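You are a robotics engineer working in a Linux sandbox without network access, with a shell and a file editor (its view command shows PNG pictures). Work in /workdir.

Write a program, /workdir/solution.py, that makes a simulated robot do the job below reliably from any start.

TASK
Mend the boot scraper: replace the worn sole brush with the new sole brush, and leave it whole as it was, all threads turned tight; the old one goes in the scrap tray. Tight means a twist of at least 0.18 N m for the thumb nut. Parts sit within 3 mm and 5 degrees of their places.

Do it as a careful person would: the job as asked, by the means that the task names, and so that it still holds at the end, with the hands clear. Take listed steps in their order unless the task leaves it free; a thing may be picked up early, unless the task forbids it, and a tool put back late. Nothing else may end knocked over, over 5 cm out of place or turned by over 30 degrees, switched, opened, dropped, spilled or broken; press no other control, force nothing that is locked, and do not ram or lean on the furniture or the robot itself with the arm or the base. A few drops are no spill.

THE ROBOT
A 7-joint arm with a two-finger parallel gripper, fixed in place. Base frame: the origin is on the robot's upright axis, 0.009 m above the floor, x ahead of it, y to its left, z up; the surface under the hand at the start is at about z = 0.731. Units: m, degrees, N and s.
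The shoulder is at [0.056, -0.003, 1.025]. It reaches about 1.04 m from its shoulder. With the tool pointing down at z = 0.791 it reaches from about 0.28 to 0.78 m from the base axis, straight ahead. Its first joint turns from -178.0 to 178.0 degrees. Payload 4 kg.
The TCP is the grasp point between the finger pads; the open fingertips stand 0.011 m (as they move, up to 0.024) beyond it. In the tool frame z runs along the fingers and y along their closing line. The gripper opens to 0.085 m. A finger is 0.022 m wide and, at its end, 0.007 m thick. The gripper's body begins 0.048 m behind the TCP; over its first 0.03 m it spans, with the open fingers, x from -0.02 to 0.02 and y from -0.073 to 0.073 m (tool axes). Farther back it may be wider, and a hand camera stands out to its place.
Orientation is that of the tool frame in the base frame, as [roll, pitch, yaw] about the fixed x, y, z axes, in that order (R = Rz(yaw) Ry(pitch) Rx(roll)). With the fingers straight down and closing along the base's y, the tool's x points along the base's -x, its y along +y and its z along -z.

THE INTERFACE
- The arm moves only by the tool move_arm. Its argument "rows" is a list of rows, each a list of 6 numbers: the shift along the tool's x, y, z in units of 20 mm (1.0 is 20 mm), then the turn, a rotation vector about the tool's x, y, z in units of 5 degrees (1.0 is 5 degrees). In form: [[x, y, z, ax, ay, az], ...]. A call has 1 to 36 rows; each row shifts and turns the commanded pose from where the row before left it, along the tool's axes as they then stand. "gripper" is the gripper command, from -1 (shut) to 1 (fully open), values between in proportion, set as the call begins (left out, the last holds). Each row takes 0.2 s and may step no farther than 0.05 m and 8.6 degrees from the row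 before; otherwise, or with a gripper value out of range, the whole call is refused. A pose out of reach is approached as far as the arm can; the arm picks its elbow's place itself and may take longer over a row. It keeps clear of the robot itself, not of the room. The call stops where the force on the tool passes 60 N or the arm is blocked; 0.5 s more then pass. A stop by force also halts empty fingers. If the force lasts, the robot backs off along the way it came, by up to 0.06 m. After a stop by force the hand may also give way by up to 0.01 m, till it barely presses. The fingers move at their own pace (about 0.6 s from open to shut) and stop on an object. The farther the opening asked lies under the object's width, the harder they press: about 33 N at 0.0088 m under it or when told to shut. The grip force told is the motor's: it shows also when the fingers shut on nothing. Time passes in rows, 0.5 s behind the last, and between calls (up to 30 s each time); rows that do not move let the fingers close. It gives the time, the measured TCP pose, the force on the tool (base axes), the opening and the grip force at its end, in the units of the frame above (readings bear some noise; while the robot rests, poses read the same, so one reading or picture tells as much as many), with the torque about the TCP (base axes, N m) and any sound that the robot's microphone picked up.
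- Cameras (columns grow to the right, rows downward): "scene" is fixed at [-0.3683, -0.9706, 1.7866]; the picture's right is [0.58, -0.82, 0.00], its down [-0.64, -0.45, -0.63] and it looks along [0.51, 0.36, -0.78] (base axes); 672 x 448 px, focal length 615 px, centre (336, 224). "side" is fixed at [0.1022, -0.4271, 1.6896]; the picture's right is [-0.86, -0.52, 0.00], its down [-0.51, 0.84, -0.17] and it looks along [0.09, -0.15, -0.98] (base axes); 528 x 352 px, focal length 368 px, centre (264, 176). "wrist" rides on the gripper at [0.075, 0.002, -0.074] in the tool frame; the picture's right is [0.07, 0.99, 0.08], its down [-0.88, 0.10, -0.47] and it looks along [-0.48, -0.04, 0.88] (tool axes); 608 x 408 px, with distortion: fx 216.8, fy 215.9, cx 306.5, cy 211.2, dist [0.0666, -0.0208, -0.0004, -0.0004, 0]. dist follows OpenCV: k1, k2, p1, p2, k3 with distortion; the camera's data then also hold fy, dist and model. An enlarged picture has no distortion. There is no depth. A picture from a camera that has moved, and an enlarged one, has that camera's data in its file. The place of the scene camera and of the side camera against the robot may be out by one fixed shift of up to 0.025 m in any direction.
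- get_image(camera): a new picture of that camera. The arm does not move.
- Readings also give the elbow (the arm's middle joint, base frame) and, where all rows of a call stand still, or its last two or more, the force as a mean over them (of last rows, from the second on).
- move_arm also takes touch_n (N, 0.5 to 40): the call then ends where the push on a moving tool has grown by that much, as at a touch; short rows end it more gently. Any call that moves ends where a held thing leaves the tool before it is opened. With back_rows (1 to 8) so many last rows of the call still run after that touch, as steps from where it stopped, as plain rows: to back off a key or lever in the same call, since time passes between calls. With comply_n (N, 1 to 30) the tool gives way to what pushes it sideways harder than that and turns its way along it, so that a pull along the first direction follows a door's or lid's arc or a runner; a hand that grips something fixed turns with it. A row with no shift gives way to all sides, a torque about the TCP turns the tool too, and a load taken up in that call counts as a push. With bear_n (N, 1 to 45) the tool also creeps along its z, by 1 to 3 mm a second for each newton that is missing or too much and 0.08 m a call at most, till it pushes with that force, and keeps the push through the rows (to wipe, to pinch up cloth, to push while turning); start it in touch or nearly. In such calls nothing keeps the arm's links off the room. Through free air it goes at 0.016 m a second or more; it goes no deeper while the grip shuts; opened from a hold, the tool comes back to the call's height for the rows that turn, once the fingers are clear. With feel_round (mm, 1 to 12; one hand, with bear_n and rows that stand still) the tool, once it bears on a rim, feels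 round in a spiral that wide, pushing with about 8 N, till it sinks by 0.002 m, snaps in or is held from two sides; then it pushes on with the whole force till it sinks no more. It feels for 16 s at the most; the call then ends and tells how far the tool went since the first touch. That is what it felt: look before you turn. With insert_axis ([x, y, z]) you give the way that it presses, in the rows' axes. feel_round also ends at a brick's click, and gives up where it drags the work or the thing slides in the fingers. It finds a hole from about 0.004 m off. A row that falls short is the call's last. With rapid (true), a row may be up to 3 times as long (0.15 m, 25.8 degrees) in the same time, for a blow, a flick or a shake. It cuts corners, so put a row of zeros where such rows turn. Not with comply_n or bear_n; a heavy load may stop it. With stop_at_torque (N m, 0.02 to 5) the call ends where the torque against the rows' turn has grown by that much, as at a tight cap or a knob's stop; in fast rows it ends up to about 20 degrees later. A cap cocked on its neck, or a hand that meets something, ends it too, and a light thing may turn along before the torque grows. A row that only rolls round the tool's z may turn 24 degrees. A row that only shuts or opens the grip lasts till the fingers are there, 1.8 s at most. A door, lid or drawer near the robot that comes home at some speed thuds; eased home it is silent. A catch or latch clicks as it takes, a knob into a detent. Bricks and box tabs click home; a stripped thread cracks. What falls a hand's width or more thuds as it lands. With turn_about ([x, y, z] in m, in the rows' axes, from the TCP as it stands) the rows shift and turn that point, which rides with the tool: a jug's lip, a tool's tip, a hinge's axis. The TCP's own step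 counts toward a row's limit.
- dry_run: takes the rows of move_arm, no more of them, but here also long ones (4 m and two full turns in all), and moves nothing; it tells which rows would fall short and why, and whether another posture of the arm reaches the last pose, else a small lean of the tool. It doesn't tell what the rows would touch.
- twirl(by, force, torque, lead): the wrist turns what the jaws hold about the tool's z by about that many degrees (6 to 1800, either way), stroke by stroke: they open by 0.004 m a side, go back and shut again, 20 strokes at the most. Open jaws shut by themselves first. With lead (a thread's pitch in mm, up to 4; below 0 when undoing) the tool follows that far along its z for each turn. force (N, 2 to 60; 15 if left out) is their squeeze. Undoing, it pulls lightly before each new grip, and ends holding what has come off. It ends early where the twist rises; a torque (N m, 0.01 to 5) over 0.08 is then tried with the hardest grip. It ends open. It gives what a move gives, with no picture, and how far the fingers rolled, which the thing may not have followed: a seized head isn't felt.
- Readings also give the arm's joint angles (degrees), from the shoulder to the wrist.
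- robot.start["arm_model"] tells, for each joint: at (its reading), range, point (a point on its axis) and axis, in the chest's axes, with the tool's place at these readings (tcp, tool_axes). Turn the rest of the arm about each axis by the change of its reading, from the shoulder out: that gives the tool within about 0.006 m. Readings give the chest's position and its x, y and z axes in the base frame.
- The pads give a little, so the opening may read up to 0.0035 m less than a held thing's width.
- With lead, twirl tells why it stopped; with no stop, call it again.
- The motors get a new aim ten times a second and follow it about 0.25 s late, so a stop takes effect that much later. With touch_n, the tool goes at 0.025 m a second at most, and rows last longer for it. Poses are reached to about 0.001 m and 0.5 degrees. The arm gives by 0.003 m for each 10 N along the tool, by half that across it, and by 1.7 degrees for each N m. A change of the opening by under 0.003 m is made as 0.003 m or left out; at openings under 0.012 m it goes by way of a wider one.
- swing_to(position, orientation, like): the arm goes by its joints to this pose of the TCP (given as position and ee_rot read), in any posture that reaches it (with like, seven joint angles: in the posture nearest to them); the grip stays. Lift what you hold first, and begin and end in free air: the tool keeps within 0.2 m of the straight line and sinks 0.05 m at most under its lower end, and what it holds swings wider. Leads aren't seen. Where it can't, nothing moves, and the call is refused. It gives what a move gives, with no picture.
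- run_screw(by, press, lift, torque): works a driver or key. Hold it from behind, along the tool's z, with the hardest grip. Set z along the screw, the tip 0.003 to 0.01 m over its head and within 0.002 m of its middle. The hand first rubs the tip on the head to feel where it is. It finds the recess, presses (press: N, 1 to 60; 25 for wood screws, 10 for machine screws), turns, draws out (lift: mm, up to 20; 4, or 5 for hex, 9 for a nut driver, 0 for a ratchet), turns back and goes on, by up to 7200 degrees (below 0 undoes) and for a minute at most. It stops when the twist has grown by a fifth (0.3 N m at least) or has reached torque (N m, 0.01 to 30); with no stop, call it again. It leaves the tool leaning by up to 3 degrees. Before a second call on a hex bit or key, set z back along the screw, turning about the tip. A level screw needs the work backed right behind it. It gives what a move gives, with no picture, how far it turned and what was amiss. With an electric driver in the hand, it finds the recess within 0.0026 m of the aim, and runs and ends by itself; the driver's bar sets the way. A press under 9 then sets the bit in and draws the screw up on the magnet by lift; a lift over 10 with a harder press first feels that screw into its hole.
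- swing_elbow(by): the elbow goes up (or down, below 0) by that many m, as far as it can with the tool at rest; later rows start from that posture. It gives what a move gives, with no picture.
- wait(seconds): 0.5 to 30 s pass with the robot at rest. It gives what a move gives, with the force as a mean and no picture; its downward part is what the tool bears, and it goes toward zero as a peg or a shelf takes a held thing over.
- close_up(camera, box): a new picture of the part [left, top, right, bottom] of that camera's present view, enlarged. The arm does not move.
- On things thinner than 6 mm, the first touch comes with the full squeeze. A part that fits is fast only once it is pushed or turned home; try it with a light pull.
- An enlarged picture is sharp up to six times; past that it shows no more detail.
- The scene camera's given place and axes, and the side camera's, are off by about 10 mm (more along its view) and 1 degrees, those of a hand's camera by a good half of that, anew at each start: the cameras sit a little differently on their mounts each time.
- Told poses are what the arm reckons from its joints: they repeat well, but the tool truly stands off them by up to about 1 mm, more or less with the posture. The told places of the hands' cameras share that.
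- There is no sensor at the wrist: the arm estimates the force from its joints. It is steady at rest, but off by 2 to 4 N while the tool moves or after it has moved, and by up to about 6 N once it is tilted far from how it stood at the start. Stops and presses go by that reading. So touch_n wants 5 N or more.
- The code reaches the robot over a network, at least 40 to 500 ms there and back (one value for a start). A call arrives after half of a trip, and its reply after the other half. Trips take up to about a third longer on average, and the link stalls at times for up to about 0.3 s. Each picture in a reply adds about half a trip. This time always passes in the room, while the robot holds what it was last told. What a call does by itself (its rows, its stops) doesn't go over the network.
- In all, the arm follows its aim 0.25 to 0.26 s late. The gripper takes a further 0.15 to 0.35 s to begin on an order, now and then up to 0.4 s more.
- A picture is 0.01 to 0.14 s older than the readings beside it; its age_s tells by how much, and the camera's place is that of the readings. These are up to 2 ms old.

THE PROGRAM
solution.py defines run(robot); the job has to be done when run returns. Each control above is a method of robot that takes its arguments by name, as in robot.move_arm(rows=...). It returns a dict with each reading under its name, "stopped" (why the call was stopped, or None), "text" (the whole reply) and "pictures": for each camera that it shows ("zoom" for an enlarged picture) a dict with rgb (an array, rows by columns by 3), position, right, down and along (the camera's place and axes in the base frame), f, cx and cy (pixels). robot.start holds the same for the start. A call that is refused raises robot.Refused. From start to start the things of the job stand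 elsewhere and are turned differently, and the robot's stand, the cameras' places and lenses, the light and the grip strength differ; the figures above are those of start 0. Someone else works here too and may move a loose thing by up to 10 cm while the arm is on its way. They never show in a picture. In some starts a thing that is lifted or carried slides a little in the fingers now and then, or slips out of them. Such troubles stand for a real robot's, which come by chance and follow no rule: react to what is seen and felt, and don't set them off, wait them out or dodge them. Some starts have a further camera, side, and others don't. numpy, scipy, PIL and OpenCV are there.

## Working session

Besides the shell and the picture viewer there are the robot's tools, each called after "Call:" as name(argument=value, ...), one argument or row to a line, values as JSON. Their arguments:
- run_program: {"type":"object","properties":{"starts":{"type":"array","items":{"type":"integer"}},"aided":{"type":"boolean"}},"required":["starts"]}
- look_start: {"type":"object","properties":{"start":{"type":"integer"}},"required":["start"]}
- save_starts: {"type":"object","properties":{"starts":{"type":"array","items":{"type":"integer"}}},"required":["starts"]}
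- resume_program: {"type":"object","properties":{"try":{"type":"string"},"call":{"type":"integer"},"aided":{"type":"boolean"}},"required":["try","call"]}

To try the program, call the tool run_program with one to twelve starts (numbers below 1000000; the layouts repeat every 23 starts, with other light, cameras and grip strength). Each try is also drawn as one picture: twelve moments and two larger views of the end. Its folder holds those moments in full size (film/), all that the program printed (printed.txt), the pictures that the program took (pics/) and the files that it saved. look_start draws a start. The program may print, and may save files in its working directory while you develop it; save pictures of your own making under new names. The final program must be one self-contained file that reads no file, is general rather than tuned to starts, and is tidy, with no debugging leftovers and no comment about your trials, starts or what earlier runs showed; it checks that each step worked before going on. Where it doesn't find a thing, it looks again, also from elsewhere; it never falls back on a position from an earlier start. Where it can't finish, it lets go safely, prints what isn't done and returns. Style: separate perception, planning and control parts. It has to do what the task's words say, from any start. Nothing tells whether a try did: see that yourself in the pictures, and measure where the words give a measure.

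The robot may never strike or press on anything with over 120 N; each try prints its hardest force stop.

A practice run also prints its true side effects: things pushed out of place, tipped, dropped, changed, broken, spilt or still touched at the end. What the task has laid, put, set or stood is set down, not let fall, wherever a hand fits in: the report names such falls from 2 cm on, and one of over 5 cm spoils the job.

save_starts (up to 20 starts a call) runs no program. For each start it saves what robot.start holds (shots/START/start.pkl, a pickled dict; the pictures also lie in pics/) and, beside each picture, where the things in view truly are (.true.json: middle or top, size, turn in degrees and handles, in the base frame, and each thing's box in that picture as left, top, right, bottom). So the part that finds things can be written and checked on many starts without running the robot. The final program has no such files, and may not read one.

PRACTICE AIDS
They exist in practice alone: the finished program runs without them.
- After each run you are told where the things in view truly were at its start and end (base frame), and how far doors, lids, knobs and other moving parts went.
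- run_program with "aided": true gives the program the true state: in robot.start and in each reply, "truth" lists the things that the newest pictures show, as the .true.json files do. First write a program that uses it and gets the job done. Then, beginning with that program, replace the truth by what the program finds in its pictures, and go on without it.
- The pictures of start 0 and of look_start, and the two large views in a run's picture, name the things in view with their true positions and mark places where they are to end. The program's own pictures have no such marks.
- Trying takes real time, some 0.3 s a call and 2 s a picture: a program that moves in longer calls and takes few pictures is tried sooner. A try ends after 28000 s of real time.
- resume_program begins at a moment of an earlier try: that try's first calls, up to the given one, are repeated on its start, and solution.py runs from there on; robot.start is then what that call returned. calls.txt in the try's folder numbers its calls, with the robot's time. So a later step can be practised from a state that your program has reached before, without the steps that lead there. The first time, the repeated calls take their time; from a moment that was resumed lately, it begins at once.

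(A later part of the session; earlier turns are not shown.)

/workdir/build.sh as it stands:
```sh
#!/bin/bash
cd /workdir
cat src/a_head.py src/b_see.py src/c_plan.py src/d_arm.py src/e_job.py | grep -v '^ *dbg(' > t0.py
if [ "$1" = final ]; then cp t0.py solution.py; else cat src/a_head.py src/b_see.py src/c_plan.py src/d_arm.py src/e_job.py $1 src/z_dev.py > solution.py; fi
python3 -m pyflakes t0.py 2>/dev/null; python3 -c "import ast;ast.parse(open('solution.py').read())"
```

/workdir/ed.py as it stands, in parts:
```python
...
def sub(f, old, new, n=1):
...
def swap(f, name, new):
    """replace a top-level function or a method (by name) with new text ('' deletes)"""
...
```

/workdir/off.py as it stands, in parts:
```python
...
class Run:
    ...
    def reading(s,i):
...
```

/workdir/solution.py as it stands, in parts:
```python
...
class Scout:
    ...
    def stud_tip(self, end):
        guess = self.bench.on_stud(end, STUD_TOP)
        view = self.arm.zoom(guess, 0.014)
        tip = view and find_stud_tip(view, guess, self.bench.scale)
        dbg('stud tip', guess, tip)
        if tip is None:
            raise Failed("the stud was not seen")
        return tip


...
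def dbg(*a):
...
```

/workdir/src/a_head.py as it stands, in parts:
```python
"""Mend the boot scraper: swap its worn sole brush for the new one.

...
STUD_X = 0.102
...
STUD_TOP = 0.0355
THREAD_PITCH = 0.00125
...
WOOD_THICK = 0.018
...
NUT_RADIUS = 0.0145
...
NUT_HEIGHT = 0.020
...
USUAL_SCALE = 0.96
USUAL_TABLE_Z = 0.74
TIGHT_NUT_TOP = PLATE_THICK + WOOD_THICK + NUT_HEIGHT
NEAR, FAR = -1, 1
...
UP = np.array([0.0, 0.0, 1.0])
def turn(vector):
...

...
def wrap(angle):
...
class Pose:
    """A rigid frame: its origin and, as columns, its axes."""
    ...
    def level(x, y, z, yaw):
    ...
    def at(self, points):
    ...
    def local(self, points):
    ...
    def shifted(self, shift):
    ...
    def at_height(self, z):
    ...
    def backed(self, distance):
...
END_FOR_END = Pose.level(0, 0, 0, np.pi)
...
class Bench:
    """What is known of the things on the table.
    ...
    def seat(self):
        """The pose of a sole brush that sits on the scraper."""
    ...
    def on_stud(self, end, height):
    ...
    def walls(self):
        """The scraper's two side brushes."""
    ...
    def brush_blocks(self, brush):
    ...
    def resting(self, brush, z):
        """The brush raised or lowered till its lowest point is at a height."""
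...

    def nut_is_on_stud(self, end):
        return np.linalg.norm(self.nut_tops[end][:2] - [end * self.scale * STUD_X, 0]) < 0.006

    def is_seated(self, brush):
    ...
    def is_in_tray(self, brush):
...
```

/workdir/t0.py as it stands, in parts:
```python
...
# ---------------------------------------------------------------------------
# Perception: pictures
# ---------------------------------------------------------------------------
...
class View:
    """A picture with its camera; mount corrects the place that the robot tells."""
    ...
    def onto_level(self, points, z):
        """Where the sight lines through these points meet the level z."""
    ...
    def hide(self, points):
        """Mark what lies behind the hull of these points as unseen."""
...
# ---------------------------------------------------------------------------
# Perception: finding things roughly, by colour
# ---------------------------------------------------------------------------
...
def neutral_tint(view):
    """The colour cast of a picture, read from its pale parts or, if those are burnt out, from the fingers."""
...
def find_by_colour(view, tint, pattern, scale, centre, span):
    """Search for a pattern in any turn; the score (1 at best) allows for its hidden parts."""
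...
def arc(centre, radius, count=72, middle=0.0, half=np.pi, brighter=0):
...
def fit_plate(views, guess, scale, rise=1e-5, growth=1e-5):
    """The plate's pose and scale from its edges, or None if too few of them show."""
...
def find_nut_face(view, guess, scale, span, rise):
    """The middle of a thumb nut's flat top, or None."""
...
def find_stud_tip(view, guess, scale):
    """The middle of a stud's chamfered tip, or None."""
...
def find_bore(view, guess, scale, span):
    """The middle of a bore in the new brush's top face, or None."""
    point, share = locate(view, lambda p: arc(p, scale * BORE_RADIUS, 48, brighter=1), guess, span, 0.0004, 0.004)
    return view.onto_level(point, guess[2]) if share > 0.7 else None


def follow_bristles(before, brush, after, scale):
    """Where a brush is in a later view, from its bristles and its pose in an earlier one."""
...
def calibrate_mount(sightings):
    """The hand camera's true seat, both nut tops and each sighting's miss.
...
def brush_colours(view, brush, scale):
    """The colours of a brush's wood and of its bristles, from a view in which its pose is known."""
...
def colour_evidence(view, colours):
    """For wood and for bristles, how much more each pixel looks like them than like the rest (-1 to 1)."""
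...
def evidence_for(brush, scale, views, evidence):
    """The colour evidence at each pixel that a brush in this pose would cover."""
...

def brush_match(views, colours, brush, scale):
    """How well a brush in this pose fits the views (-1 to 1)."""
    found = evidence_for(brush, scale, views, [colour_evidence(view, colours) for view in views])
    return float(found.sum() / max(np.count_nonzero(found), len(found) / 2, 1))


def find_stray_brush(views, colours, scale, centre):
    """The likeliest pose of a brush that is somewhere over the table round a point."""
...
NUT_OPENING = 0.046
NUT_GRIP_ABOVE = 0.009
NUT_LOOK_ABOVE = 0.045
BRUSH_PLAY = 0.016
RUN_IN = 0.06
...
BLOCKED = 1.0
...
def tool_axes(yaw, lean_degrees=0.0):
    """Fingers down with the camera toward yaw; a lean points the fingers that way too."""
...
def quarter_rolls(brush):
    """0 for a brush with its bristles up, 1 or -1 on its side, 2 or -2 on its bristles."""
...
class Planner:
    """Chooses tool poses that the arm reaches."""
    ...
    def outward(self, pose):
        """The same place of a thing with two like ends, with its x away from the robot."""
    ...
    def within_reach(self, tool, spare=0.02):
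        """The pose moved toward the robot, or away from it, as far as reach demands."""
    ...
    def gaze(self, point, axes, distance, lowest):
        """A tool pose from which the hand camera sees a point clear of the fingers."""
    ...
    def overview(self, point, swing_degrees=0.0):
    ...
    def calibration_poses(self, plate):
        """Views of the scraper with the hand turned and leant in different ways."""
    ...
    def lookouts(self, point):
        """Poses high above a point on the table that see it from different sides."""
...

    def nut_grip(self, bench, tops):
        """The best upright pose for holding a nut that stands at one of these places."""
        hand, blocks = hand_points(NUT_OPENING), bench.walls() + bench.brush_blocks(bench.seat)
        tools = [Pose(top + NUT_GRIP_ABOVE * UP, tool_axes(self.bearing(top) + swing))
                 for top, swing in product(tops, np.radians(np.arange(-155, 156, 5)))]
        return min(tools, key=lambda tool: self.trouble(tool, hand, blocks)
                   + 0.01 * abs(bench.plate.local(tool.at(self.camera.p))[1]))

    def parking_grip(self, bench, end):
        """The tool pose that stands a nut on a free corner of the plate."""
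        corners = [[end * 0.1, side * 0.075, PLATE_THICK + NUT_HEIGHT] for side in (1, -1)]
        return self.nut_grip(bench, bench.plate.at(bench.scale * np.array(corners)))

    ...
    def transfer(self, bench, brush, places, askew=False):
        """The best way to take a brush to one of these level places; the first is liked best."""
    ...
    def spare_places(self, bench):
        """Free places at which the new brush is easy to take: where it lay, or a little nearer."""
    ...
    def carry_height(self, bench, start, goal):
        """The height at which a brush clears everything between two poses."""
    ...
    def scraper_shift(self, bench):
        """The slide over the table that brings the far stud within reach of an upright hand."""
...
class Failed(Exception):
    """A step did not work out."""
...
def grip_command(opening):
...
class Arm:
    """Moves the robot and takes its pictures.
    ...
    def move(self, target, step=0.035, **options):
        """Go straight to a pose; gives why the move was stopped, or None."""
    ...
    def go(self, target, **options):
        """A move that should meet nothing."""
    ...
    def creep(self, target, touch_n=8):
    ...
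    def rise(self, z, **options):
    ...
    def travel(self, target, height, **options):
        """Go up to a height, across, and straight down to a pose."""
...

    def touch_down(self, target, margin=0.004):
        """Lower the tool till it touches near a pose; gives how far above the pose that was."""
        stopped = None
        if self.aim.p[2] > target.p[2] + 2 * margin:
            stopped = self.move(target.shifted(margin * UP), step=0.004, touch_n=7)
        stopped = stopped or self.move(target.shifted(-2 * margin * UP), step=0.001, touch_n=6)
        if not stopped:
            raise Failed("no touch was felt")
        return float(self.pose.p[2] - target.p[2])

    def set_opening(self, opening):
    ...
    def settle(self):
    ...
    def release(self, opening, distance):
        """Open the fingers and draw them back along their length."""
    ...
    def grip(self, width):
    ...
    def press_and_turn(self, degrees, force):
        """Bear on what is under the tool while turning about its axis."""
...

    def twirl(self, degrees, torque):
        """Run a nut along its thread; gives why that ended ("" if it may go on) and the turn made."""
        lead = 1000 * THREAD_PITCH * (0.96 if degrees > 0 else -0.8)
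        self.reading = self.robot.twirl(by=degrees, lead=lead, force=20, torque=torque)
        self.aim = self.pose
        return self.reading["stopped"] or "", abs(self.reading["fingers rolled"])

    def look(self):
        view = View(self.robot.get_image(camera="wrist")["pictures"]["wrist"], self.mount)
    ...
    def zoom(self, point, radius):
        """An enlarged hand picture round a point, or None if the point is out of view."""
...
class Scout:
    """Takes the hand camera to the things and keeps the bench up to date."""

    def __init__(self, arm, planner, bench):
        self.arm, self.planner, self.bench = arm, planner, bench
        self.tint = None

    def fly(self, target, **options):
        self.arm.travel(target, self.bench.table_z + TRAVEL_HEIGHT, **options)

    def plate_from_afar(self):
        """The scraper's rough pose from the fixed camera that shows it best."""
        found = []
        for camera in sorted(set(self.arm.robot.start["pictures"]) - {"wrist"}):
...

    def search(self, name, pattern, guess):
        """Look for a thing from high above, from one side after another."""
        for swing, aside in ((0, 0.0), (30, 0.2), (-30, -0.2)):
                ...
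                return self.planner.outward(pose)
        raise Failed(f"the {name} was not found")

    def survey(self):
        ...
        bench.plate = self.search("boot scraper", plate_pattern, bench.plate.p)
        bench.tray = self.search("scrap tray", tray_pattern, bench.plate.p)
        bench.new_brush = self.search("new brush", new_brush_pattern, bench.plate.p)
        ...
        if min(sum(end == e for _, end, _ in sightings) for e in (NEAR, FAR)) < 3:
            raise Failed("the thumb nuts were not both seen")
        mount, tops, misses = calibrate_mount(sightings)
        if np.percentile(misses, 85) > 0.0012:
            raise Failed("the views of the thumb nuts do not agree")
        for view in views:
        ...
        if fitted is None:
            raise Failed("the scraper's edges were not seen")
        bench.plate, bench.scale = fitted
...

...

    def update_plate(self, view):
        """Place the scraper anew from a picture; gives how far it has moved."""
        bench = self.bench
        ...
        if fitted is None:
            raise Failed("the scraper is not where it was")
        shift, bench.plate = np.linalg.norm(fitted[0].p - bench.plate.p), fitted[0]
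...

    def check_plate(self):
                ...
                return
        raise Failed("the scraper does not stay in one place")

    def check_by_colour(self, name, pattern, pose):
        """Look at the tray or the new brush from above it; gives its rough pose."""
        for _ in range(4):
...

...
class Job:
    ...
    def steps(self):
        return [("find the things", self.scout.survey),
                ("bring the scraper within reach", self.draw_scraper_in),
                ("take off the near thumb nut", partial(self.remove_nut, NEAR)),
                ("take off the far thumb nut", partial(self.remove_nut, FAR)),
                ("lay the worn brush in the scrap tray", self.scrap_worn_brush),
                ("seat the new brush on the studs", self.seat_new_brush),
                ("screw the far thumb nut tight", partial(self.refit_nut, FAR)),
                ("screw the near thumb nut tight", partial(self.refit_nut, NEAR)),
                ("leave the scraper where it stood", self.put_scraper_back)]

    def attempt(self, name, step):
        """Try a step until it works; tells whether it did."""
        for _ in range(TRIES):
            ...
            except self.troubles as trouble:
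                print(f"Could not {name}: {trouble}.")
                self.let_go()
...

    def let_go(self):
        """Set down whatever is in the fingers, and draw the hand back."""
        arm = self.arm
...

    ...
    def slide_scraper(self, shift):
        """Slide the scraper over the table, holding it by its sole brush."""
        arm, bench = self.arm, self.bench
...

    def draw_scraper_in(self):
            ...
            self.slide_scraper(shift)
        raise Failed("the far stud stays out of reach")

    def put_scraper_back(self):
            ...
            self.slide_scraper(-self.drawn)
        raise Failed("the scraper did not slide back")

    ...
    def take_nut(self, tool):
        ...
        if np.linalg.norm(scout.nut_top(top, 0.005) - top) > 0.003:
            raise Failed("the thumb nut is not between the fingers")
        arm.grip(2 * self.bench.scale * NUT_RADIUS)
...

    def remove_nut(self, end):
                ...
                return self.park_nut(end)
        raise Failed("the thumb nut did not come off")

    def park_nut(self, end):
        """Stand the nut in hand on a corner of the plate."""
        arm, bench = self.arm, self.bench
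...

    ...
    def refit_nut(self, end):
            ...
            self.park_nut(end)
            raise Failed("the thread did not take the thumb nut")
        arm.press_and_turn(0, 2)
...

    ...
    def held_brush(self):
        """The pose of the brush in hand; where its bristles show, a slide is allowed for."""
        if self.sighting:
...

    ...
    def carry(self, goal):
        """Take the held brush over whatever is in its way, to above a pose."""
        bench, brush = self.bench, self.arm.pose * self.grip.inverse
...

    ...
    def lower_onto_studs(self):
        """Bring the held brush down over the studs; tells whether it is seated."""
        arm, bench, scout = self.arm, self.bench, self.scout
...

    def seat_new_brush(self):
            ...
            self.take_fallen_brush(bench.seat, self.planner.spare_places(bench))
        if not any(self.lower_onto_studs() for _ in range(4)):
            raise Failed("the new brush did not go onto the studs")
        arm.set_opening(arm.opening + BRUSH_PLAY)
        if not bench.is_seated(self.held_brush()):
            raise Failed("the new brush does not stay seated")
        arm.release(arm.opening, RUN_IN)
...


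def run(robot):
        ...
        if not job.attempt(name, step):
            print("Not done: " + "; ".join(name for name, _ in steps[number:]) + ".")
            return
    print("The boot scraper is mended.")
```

```bash
cd /workdir && cat > p1.py <<'E'
from ed import *
swap('b_see.py','brush_match','''
def brush_is_at(brush, scale, views, colours):
    """Whether the views show a brush in this pose, rather than beside it or not at all."""
    evidence = [colour_evidence(view, colours) for view in views]

    def match(along, aside):
        found = evidence_for(brush.shifted(turn(brush.yaw * UP) @ [along, aside, 0]), scale, views, evidence)
        return found.sum() / max(np.count_nonzero(found), len(found) / 2, 1)

    dbg('match', np.array([match(0, 0), match(0.04, 0), match(-0.04, 0), match(0, 0.02), match(0, -0.02)]))
    return match(0, 0) > max(0.1, match(0.04, 0), match(-0.04, 0), match(0, 0.02), match(0, -0.02))
''')
sub('a_head.py','''    def nut_is_on_stud(self, end):''','''    def nut_top(self, end):
        return self.plate.at(self.nut_tops[end])

    def note_nut(self, end, top):
        self.nut_tops[end] = self.plate.local(top)

    def nut_is_on_stud(self, end):''')
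sub('c_plan.py','''    def nut_grip(self, bench, tops):
        """The best upright pose for holding a nut that stands at one of these places."""''','''    def loose_nut_grip(self, bench, tops):
        """The best upright pose for holding a nut that stands at one of these places."""''')
sub('c_plan.py','''    def parking_grip(self, bench, end):''','''    def nut_grip(self, bench, end):
        if bench.nut_is_on_stud(end):
            return Pose(bench.nut_top(end) + NUT_GRIP_ABOVE * UP, tool_axes(bench.plate.yaw))
        return self.loose_nut_grip(bench, [bench.nut_top(end)])

    def parking_grip(self, bench, end):''')
sub('c_plan.py','return self.nut_grip(bench, bench.plate.at','return self.loose_nut_grip(bench, bench.plate.at')
swap('d_arm.py','twirl','''
    def twirl(self, degrees, torque):
        """Run a nut along its thread; gives why that ended, or "" if it may go on."""
        lead = 1000 * THREAD_PITCH * (USUAL_SCALE if degrees > 0 else -0.8)
        self.reading = self.robot.twirl(by=degrees, lead=lead, force=20, torque=torque)
        self.aim = self.pose
        return self.reading["stopped"] or ""
''')
sub('d_arm.py','''    def touch_down(self''','''    def unwind(self, target):
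        """If the elbow stands out sideways, swing to a high pose with the elbow above the arm."""
        if abs(self.reading["joint angles"][2]) > 45:
            self.rise(target.p[2])
            bearing = self.planner.bearing(target.p)
            posture = np.degrees([bearing, 0.35, 0, 1.5, 0, 1.3, wrap(target.yaw - bearing)])
            angles = Rotation.from_matrix(target.R).as_euler("xyz", degrees=True)
            self.reading = self.robot.swing_to(position=target.p.tolist(), orientation=angles.tolist(),
                                               like=posture.tolist())
            self.aim = self.pose

    def touch_down(self''')
E
python3 p1.py && cat > src/e_job.py <<'E'


# ---------------------------------------------------------------------------
# The job: looking about
# ---------------------------------------------------------------------------

GOOD_MATCH = 0.5


class Scout:
    """Takes the hand camera to the things and keeps the bench up to date."""

    def __init__(self, arm, planner, bench):
        self.arm, self.planner, self.bench = arm, planner, bench
        self.tint = self.colours = None

    def fly(self, target, **options):
        self.arm.travel(target, self.bench.travel_z, **options)

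    def look_down(self, point, yaw):
        """A picture from straight above a point on the table, less what a stray brush covers."""
        self.fly(self.planner.gaze(point, tool_axes(yaw, 20), 0.28, self.bench.travel_z))
        return self.look_past(self.bench.stray)

    def look_past(self, brush):
        view = self.arm.look()
        for block in self.bench.brush_blocks(brush) if brush else []:
            view.hide(block.points)
        return view

    # The whole bench

    def plate_from_afar(self):
        """The scraper's rough pose from the fixed camera that shows it best."""
        found = []
        for camera in sorted(set(self.arm.robot.start["pictures"]) - {"wrist"}):
            view = View(self.arm.robot.get_image(camera=camera)["pictures"][camera])
            middle = view.onto_level(view.pose.at(UP), USUAL_TABLE_Z)
            found.append(find_by_colour(view, neutral_tint(view), plate_pattern, USUAL_SCALE, middle, 0.6))
            if found[-1][1] > GOOD_MATCH:
                break
        return max(found, key=lambda entry: entry[1])[0]

    def search(self, name, pattern, guess):
        """Look for a thing from high above, from one side after another."""
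        for swing, aside in ((0, 0.0), (30, 0.2), (-30, -0.2)):
            across = turn(self.planner.bearing(guess) * UP)[:, 1]
            self.fly(self.planner.overview(guess + aside * across, swing))
            view = self.look_past(self.bench.stray)
            tint = neutral_tint(view) if self.tint is None else self.tint
            pose, score = find_by_colour(view, tint, pattern, self.bench.scale, guess, 0.45)
            dbg('search', name, pose, score)
            if score > GOOD_MATCH:
                self.tint = tint
                return self.planner.outward(pose)
        raise Failed(f"the {name} was not found")

    def survey(self):
        bench = self.bench
        bench.plate = self.plate_from_afar()
        self.arm.unwind(self.planner.overview(bench.plate.p + 0.1 * UP))
        bench.plate = self.search("boot scraper", plate_pattern, bench.plate.p)
        tray = self.search("scrap tray", tray_pattern, bench.plate.p)
        new_brush = self.search("new brush", new_brush_pattern, bench.plate.p)
        self.measure_scraper()
        bench.tray, bench.new_brush = tray.at_height(bench.table_z), new_brush.at_height(bench.table_z)

    def measure_scraper(self):
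        """Measure the scraper, its nuts and the hand camera's seat from views all round."""
        arm, bench = self.arm, self.bench
        sightings, views = [], []
        for pose in self.planner.calibration_poses(bench.plate):
            self.fly(pose)
            views.append(arm.look())
            for end in (NEAR, FAR):
                guess = bench.on_stud(end, TIGHT_NUT_TOP)
                view = arm.zoom(guess, 0.042)
                top = view and find_nut_face(view, guess, bench.scale, 0.028, 0.02)
                if top is not None:
                    sightings.append((view, end, top))
        if min(sum(end == e for _, end, _ in sightings) for e in (NEAR, FAR)) < 3:
            raise Failed("the thumb nuts were not both seen")
        mount, tops, misses = calibrate_mount(sightings)
        dbg('calib', mount, tops[NEAR], tops[FAR], misses)
        if np.percentile(misses, 85) > 0.0012:
            raise Failed("the views of the thumb nuts do not agree")
        for view in views:
            view.mount = arm.mount = mount
        (x, y, _), middle = tops[FAR] - tops[NEAR], (tops[FAR] + tops[NEAR]) / 2
        scale = np.hypot(x, y) / (2 * STUD_X)
        table_z = min(top[2] for top in tops.values()) - scale * TIGHT_NUT_TOP
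        fitted = fit_plate(views, Pose.level(*middle[:2], table_z, np.arctan2(y, x)), scale, 0.005, 0.02)
        if fitted is None:
            raise Failed("the scraper's edges were not seen")
        bench.plate, bench.scale = fitted
        dbg('plate', bench.plate, bench.scale, 'nuts', middle, scale, table_z, np.degrees(np.arctan2(y, x)))
        for end, top in tops.items():
            bench.note_nut(end, top)

    # The scraper and the tray

    def update_plate(self, view):
        """Place the scraper anew from a picture; gives how far it has moved."""
        bench = self.bench
        rough, score = find_by_colour(view, self.tint, plate_pattern, bench.scale, bench.plate.p, 0.15)
        if np.cos(rough.yaw - bench.plate.yaw) < 0:
            rough = rough * END_FOR_END
        moved = np.linalg.norm(rough.p - bench.plate.p) > 0.012 or abs(wrap(rough.yaw - bench.plate.yaw)) > 0.08
        fitted = None if moved and score > GOOD_MATCH else fit_plate([view], bench.plate, bench.scale)
        fitted = fitted or fit_plate([view], rough, bench.scale)
        dbg('update_plate', rough, score, fitted and fitted[0])
        if fitted is None:
            raise Failed("the scraper is not where it was")
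        shift, bench.plate = np.linalg.norm(fitted[0].p - bench.plate.p), fitted[0]
        return shift

    def check_plate(self):
        for _ in range(3):
            middle = self.bench.plate.p
            if self.update_plate(self.look_down(middle, self.planner.bearing(middle))) < 0.02:
                return
        raise Failed("the scraper does not stay in one place")

    def check_by_colour(self, name, pattern, pose):
        """Look at the tray or the new brush from above it; gives its rough pose."""
        for _ in range(4):
            view = self.look_down(pose.p + 0.03 * UP, pose.yaw)
            found, score = find_by_colour(view, self.tint, pattern, self.bench.scale, pose.p, 0.15)
            dbg('by colour', name, found, score)
            if score > GOOD_MATCH and np.linalg.norm(found.p - pose.p) < 0.03:
                return self.planner.outward(found)
            pose = self.planner.outward(found) if score > GOOD_MATCH else self.search(name, pattern, pose.p)
        raise Failed(f"the {name} does not stay in one place")

    def check_tray(self):
        self.bench.tray = self.check_by_colour("scrap tray", tray_pattern, self.bench.tray)

    # The brushes

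    def learn_colours(self, brush):
        """Note the look of the brush that is to be handled next; the hand is above it."""
        self.colours = brush_colours(self.arm.look(), brush, self.bench.scale)

    def confirm_brush(self, view, brush):
        if not brush_is_at(brush, self.bench.scale, [view], self.colours):
            raise Failed("the brush is not where it should be")

    def bore(self, brush, end, span):
        """Where one of the new brush's bores is."""
        guess = brush.at(self.bench.scale * np.array([end * STUD_X, 0, WOOD_THICK]))
        view = self.arm.zoom(guess, span + 0.012)
        bore = view and find_bore(view, guess, self.bench.scale, span)
        dbg('bore', guess, bore)
        if bore is None:
            raise Failed("a bore of the new brush was not seen")
        return bore

    def check_new_brush(self):
        bench = self.bench
        bench.new_brush = self.check_by_colour("new brush", new_brush_pattern, bench.new_brush)
        near, far = (self.bore(bench.new_brush, end, 0.02) for end in (NEAR, FAR))
        x, y, _ = far - near
        if abs(np.hypot(x, y) - 2 * bench.scale * STUD_X) > 0.004:
            raise Failed("the new brush's bores do not match the studs")
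        bench.new_brush = Pose.level(*(near + far)[:2] / 2, bench.table_z, np.arctan2(y, x))
        dbg('new brush', bench.new_brush, np.linalg.norm(far - near) / (2 * STUD_X))
        self.learn_colours(bench.new_brush)

    def find_stray(self):
        """Find the stray brush, whichever way up it lies; gives its pose."""
        bench = self.bench
        for centre in (bench.stray.at_height(bench.table_z).p, bench.plate.p):
            views = []
            for pose in self.planner.lookouts(centre):
                self.fly(pose, gripper=1.0)
                views.append(self.arm.look())
            for view, wall in product(views, bench.walls()):
                view.hide(wall.points)
            brush = find_stray_brush(views, self.colours, bench.scale, centre)
            dbg('stray', centre, brush, bench.plate, bench.tray, bench.new_brush, *bench.nut_tops.values())
            if brush_is_at(brush, bench.scale, views, self.colours):
                bench.stray = self.planner.outward(brush)
                return bench.stray
        raise Failed("the brush was not found")

    # The thumb nuts

    def nut_top(self, guess, span):
        """The top of an upright nut near a guess, as seen from where the hand is; or None."""
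        view = self.arm.zoom(guess, span + 0.018)
        top = view and find_nut_face(view, guess, self.bench.scale, span, 0.005)
        dbg('nut top', guess, top)
        return top if top is None or abs(top[2] - guess[2]) > 0.0025 else view.onto_level(top, guess[2])

    def search_nut(self, end):
        """Look round the place where a nut was left, from one side after another."""
        bench = self.bench
        last = bench.nut_top(end)
        for pose in self.planner.lookouts(last):
            self.fly(pose)
            view = self.arm.zoom(last, 0.13) or self.arm.look()
            view.hide(arc(bench.nut_top(-end), 2 * NUT_RADIUS).points)
            top = find_nut_face(view, last, bench.scale, 0.12, 0.02)
            dbg('search nut', last, top)
            if top is not None:
                return top
        raise Failed("the thumb nut was not found")

    def check_nut(self, end):
        """Place a nut anew from where the hand is; gives its top."""
        top = self.nut_top(self.bench.nut_top(end), 0.012)
        self.bench.note_nut(end, self.search_nut(end) if top is None else top)
        if top is None:
            raise Failed("the thumb nut was not where it had been left")
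        return top

    def held_nut(self):
        """The top of the gripped nut in the tool's frame, or None."""
        tool = self.arm.pose
        top = self.nut_top(tool.at([0, 0, NUT_GRIP_ABOVE]), 0.005)
        return None if top is None else tool.local(top)

    def stud_tip(self, end):
        guess = self.bench.on_stud(end, STUD_TOP)
        view = self.arm.zoom(guess, 0.014)
        return view and find_stud_tip(view, guess, self.bench.scale)


# ---------------------------------------------------------------------------
# The job: its steps
# ---------------------------------------------------------------------------

UNDOING_TORQUE = 1.0
TIGHTENING_TORQUES = (0.3, 0.24)
TRIES = 6


class Job:
    def __init__(self, robot):
        self.planner = Planner(robot.start)
        self.arm = Arm(robot, self.planner)
        self.bench = Bench()
        self.scout = Scout(self.arm, self.planner, self.bench)
        self.troubles = (Failed, robot.Refused)
        self.drawn = np.zeros(3)
        self.sighting = self.grip = None

    def steps(self):
        return [("find the things", self.scout.survey),
                ("take off the near thumb nut", partial(self.remove_nut, NEAR)),
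                ("take off the far thumb nut", partial(self.remove_nut, FAR)),
                ("lay the worn brush in the scrap tray", self.scrap_worn_brush),
                ("seat the new brush on the studs", self.seat_new_brush),
                ("screw the far thumb nut tight", partial(self.refit_nut, FAR)),
                ("screw the near thumb nut tight", partial(self.refit_nut, NEAR)),
                ("leave the scraper where it stood", self.put_scraper_back)]

    def attempt(self, name, step):
        """Try a step until it works; tells whether it did."""
        for _ in range(TRIES):
            try:
                step()
                return True
            except self.troubles as trouble:
                print(f"Could not {name}: {trouble}.")
                self.let_go()
        return False

    def let_go(self):
        """Set down whatever is in the fingers, and draw the hand back."""
        arm = self.arm
        arm.settle()
        with suppress(*self.troubles):
            if arm.holding:
                arm.move(self.planner.within_reach(arm.aim.at_height(self.bench.table_z), 0.001),
                         step=0.003, touch_n=6)
        with suppress(*self.troubles):
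            arm.release(arm.opening + 0.012 * arm.holding, 0.04)

    # The scraper

    def slide_scraper(self, shift):
        """Slide the scraper over the table, holding it by its sole brush."""
        arm, bench = self.arm, self.bench
        self.scout.learn_colours(bench.seat)
        self.grip_brush(self.planner.transfer(bench, bench.seat, [bench.seat.shifted(shift)]))
        before = arm.pose.p
        arm.move(arm.aim.shifted(shift), step=0.005, touch_n=25)
        slid = (arm.pose.p - before) * (1 - UP)
        self.drawn, bench.plate = self.drawn + slid, bench.plate.shifted(slid)
        arm.release(arm.opening + BRUSH_PLAY, RUN_IN)

    def draw_scraper_in(self):
        """See where the scraper stands, and bring it nearer if the far stud is out of reach."""
        for _ in range(3):
            self.scout.check_plate()
            shift = self.planner.scraper_shift(self.bench)
            if not shift.any():
                return
            self.slide_scraper(shift)
        raise Failed("the far stud stays out of reach")

    def put_scraper_back(self):
        for _ in range(3):
            self.scout.check_plate()
            if np.linalg.norm(self.drawn) < 0.003:
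                return
            self.slide_scraper(-self.drawn)
        raise Failed("the scraper did not slide back")

    # The thumb nuts

    def take_nut(self, end):
        arm, scout = self.arm, self.scout
        self.draw_scraper_in()
        tool = self.planner.nut_grip(self.bench, end)
        scout.fly(tool.shifted(NUT_LOOK_ABOVE * UP), gripper=grip_command(NUT_OPENING))
        top = scout.check_nut(end)
        arm.go(Pose(top + 0.03 * UP, tool.R), step=0.01)
        arm.creep(Pose(top + NUT_GRIP_ABOVE * UP, tool.R))
        if np.linalg.norm(scout.check_nut(end) - top) > 0.003:
            raise Failed("the thumb nut is not between the fingers")
        arm.grip(2 * self.bench.scale * NUT_RADIUS)

    def park_nut(self, end):
        """Stand the nut in hand on a corner of the plate."""
        arm, bench = self.arm, self.bench
        goal = self.planner.parking_grip(bench, end)
        over_stud = bench.on_stud(end, STUD_TOP + NUT_HEIGHT)[2] + NUT_GRIP_ABOVE
        arm.rise(max(over_stud + 0.006, arm.aim.p[2] + 0.004), step=0.003, touch_n=8)
        arm.go(Pose(arm.aim.p, goal.R))
        arm.go(self.planner.within_reach(goal.at_height(arm.aim.p[2]), 0.004), step=0.015)
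        bench.note_nut(end, goal.p - NUT_GRIP_ABOVE * UP)
        arm.touch_down(goal)
        arm.release(NUT_OPENING, 0.04)
        self.scout.check_nut(end)

    def remove_nut(self, end):
        arm = self.arm
        self.take_nut(end)
        if self.bench.nut_is_on_stud(end):
            if not any(arm.twirl(-720, UNDOING_TORQUE) and arm.holding for _ in range(8)):
                raise Failed("the thumb nut did not come off")
        self.park_nut(end)

    def start_nut(self, end):
        """Set the held nut on its stud and turn it; tells whether the thread then holds it."""
        arm, bench, scout = self.arm, self.bench, self.scout
        in_hand = scout.held_nut()
        axes = tool_axes(self.planner.bearing(bench.on_stud(end, 0)) + np.radians(150))
        lookout = Pose(bench.on_stud(end, STUD_TOP + NUT_HEIGHT) + 0.034 * UP - 0.012 * axes[:, 0], axes)
        arm.rise(lookout.p[2], step=0.01)
        arm.go(Pose(lookout.p, arm.aim.R), step=0.015)
        arm.go(lookout)
        tip = scout.stud_tip(end)
        dbg('stud tip', bench.on_stud(end, STUD_TOP), tip, 'in hand', in_hand)
        if tip is None or in_hand is None:
            return False
        goal = Pose(tip + bench.scale * NUT_HEIGHT * UP - axes @ in_hand, axes)
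        arm.go(goal.shifted(0.006 * UP), step=0.006)
        arm.touch_down(goal)
        still_in_hand = scout.held_nut()
        dbg('on stud', arm.pose.p - goal.p, still_in_hand)
        if still_in_hand is None or np.linalg.norm(still_in_hand - in_hand) > 0.002:
            return False
        arm.press_and_turn(0, 5)
        arm.press_and_turn(300, 5)
        started = arm.pose
        arm.move(started.shifted(0.006 * UP), step=0.0005, touch_n=9)
        dbg('pulled', arm.pose.p[2] - started.p[2], 'from', started.p[2] - goal.p[2])
        return arm.pose.p[2] < started.p[2] + 0.002

    def refit_nut(self, end):
        arm, bench = self.arm, self.bench
        if bench.nut_is_on_stud(end):
            self.remove_nut(end)
        self.take_nut(end)
        if not self.start_nut(end):
            self.park_nut(end)
            raise Failed("the thread did not take the thumb nut")
        home = bench.on_stud(end, TIGHT_NUT_TOP)
        bench.note_nut(end, home)
        arm.press_and_turn(0, 2)
        run_down = any(arm.twirl(1800, TIGHTENING_TORQUES[0]) for _ in range(3))
        tight = run_down and any("torque asked" in arm.twirl(90, torque) for torque in TIGHTENING_TORQUES)
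        arm.release(NUT_OPENING, 0.04)
        if self.scout.check_nut(end)[2] > home[2] + 0.003 or not tight:
            raise Failed("the thumb nut is not down tight")

    # The brushes

    def grip_brush(self, way):
        """Bring the fingers round a brush, see that it is still there, and shut them."""
        arm, tool = self.arm, way.start * way.grip
        dbg('way', way.start, way.goal, way.grip, way.width, way.cost)
        self.scout.fly(self.planner.within_reach(tool.backed(RUN_IN), 0.002),
                       gripper=grip_command(way.width + BRUSH_PLAY))
        arm.creep(tool)
        view = arm.look()
        self.scout.confirm_brush(view, way.start)
        arm.grip(way.width)
        self.sighting = (view, way.start) if quarter_rolls(way.start) == 0 else None
        self.grip = way.grip

    def held_brush(self):
        """The pose of the brush in hand; where its bristles show, a slide is allowed for."""
        view, tool = self.arm.look(), self.arm.pose
        brush = self.sighting and follow_bristles(*self.sighting, view, self.bench.scale)
        dbg('held brush', brush, brush and brush.inverse * tool * self.grip.inverse)
        if brush:
            self.grip = brush.inverse * tool
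        else:
            self.scout.confirm_brush(view, tool * self.grip.inverse)
        return tool * self.grip.inverse

    def move_brush(self, brush, **options):
        try:
            self.arm.go(self.planner.within_reach(brush * self.grip, 0.004), **options)
        finally:
            self.bench.stray = self.arm.pose * self.grip.inverse

    def carry(self, goal):
        """Take the held brush over whatever is in its way, to above a pose; gives where it is then."""
        bench, brush = self.bench, self.arm.pose * self.grip.inverse
        height = self.planner.carry_height(bench, brush, goal)
        for _ in range(3):
            lifted = bench.resting(brush, height)
            if lifted.p[2] < brush.p[2] + 0.004:
                break
            self.move_brush(lifted, step=0.005, touch_n=12)
            brush = self.held_brush()
        self.move_brush(bench.resting(goal, height), step=0.02)
        return self.held_brush()

    def lay_brush(self, brush, places):
        """Lay a brush on the handiest of some places, tipping it over till its bristles are up."""
        arm, bench = self.arm, self.bench
        for _ in range(5):
            way = self.planner.transfer(bench, brush, places, askew=True)
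            self.grip_brush(way)
            self.carry(way.goal)
            arm.touch_down(way.goal * self.grip)
            bench.stray = self.held_brush()
            arm.release(way.width + 0.012, RUN_IN)
            if quarter_rolls(brush) == 0:
                return
            brush = self.scout.find_stray()
        raise Failed("the brush does not come to lie upright")

    def scrap_worn_brush(self):
        bench, scout = self.bench, self.scout
        scout.check_plate()
        if bench.stray:
            scout.find_stray()
        else:
            scout.learn_colours(bench.seat)
        scout.check_tray()
        self.lay_brush(bench.stray or bench.seat, [bench.tray_floor])
        scout.check_tray()
        scout.confirm_brush(self.arm.look(), bench.stray)
        if not bench.is_in_tray(bench.stray):
            raise Failed("the worn brush does not lie flat in the tray")
        bench.stray = None

    def ready_new_brush(self):
        """See that the new brush lies where it can be taken to the studs; gives the way."""
        bench, scout = self.bench, self.scout
        for _ in range(4):
            scout.check_plate()
            if bench.stray:
                scout.find_stray()
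            else:
                scout.check_new_brush()
                way = self.planner.transfer(bench, bench.new_brush, [bench.seat])
                if way.cost < BLOCKED:
                    return way
            self.lay_brush(bench.stray or bench.new_brush, self.planner.spare_places(bench))
            bench.new_brush, bench.stray = bench.stray.at_height(bench.table_z), None
        raise Failed("the new brush lies so that it cannot be taken")

    def lower_onto_studs(self):
        """Bring the held brush down over the studs; tells whether it is seated."""
        bench, scout = self.bench, self.scout
        if scout.update_plate(scout.look_past(self.carry(bench.seat))) > 0.005:
            return False
        on_tips = bench.seat.at_height(bench.on_stud(NEAR, STUD_TOP)[2])
        for above in (0.015, 0.004):
            self.move_brush(on_tips.shifted(above * UP), step=above)
            self.held_brush()
        self.move_brush(on_tips.shifted(0.002 * UP))
        self.arm.touch_down(bench.seat * self.grip)
        return bench.is_seated(self.held_brush())

    def seat_new_brush(self):
        arm, bench = self.arm, self.bench
        way = self.ready_new_brush()
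        self.grip_brush(way)
        self.scout.bore(self.held_brush(), NEAR, 0.003)
        if not any(self.lower_onto_studs() for _ in range(4)):
            self.lay_down_held = None
            raise Failed("the new brush did not go onto the studs")
        arm.set_opening(arm.opening + BRUSH_PLAY)
        if not bench.is_seated(self.held_brush()):
            raise Failed("the new brush does not stay seated")
        arm.release(arm.opening, RUN_IN)
        bench.stray = None


def run(robot):
    job = Job(robot)
    steps = job.steps()
    for number, (name, step) in enumerate(steps):
        if not job.attempt(name, step):
            print("Not done: " + "; ".join(name for name, _ in steps[number:]) + ".")
            return
    print("The boot scraper is mended.")
E
cat > p1.py <<'E'
from ed import *
sub('c_plan.py','NUT_LOOK_ABOVE = 0.045','NUT_LOOK_ABOVE = 0.036')
swap('e_job.py','lay_brush','''
    def set_down(self, goal):
        arm = self.arm
        self.carry(goal)
        arm.touch_down(goal * self.grip)
        self.bench.stray = self.held_brush()
        arm.release(arm.opening + 0.012, RUN_IN)

    def lay_brush(self, brush, places):
        """Lay a brush on the handiest of some places, tipping it over till its bristles are up."""
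        for _ in range(5):
            way = self.planner.transfer(self.bench, brush, places, askew=True)
            self.grip_brush(way)
            self.set_down(way.goal)
            if quarter_rolls(brush) == 0:
                return
            brush = self.scout.find_stray()
        raise Failed("the brush does not come to lie upright")
''')
sub('e_job.py','''            self.lay_down_held = None
''','''            self.set_down(way.start)
''')
sub('e_job.py','self.lower_onto_studs() for _ in range(4)','self.lower_onto_studs() for _ in range(3)')
E
python3 p1.py && ./build.sh && wc -l solution.py t0.py
```

```text
  1734 solution.py
  1668 t0.py
  3402 total
```

```bash
cd /workdir && ./build.sh && python3 -c "import t0" && grep -c "lay_down_held" solution.py; wc -l solution.py
```

```text
0
1734 solution.py
```

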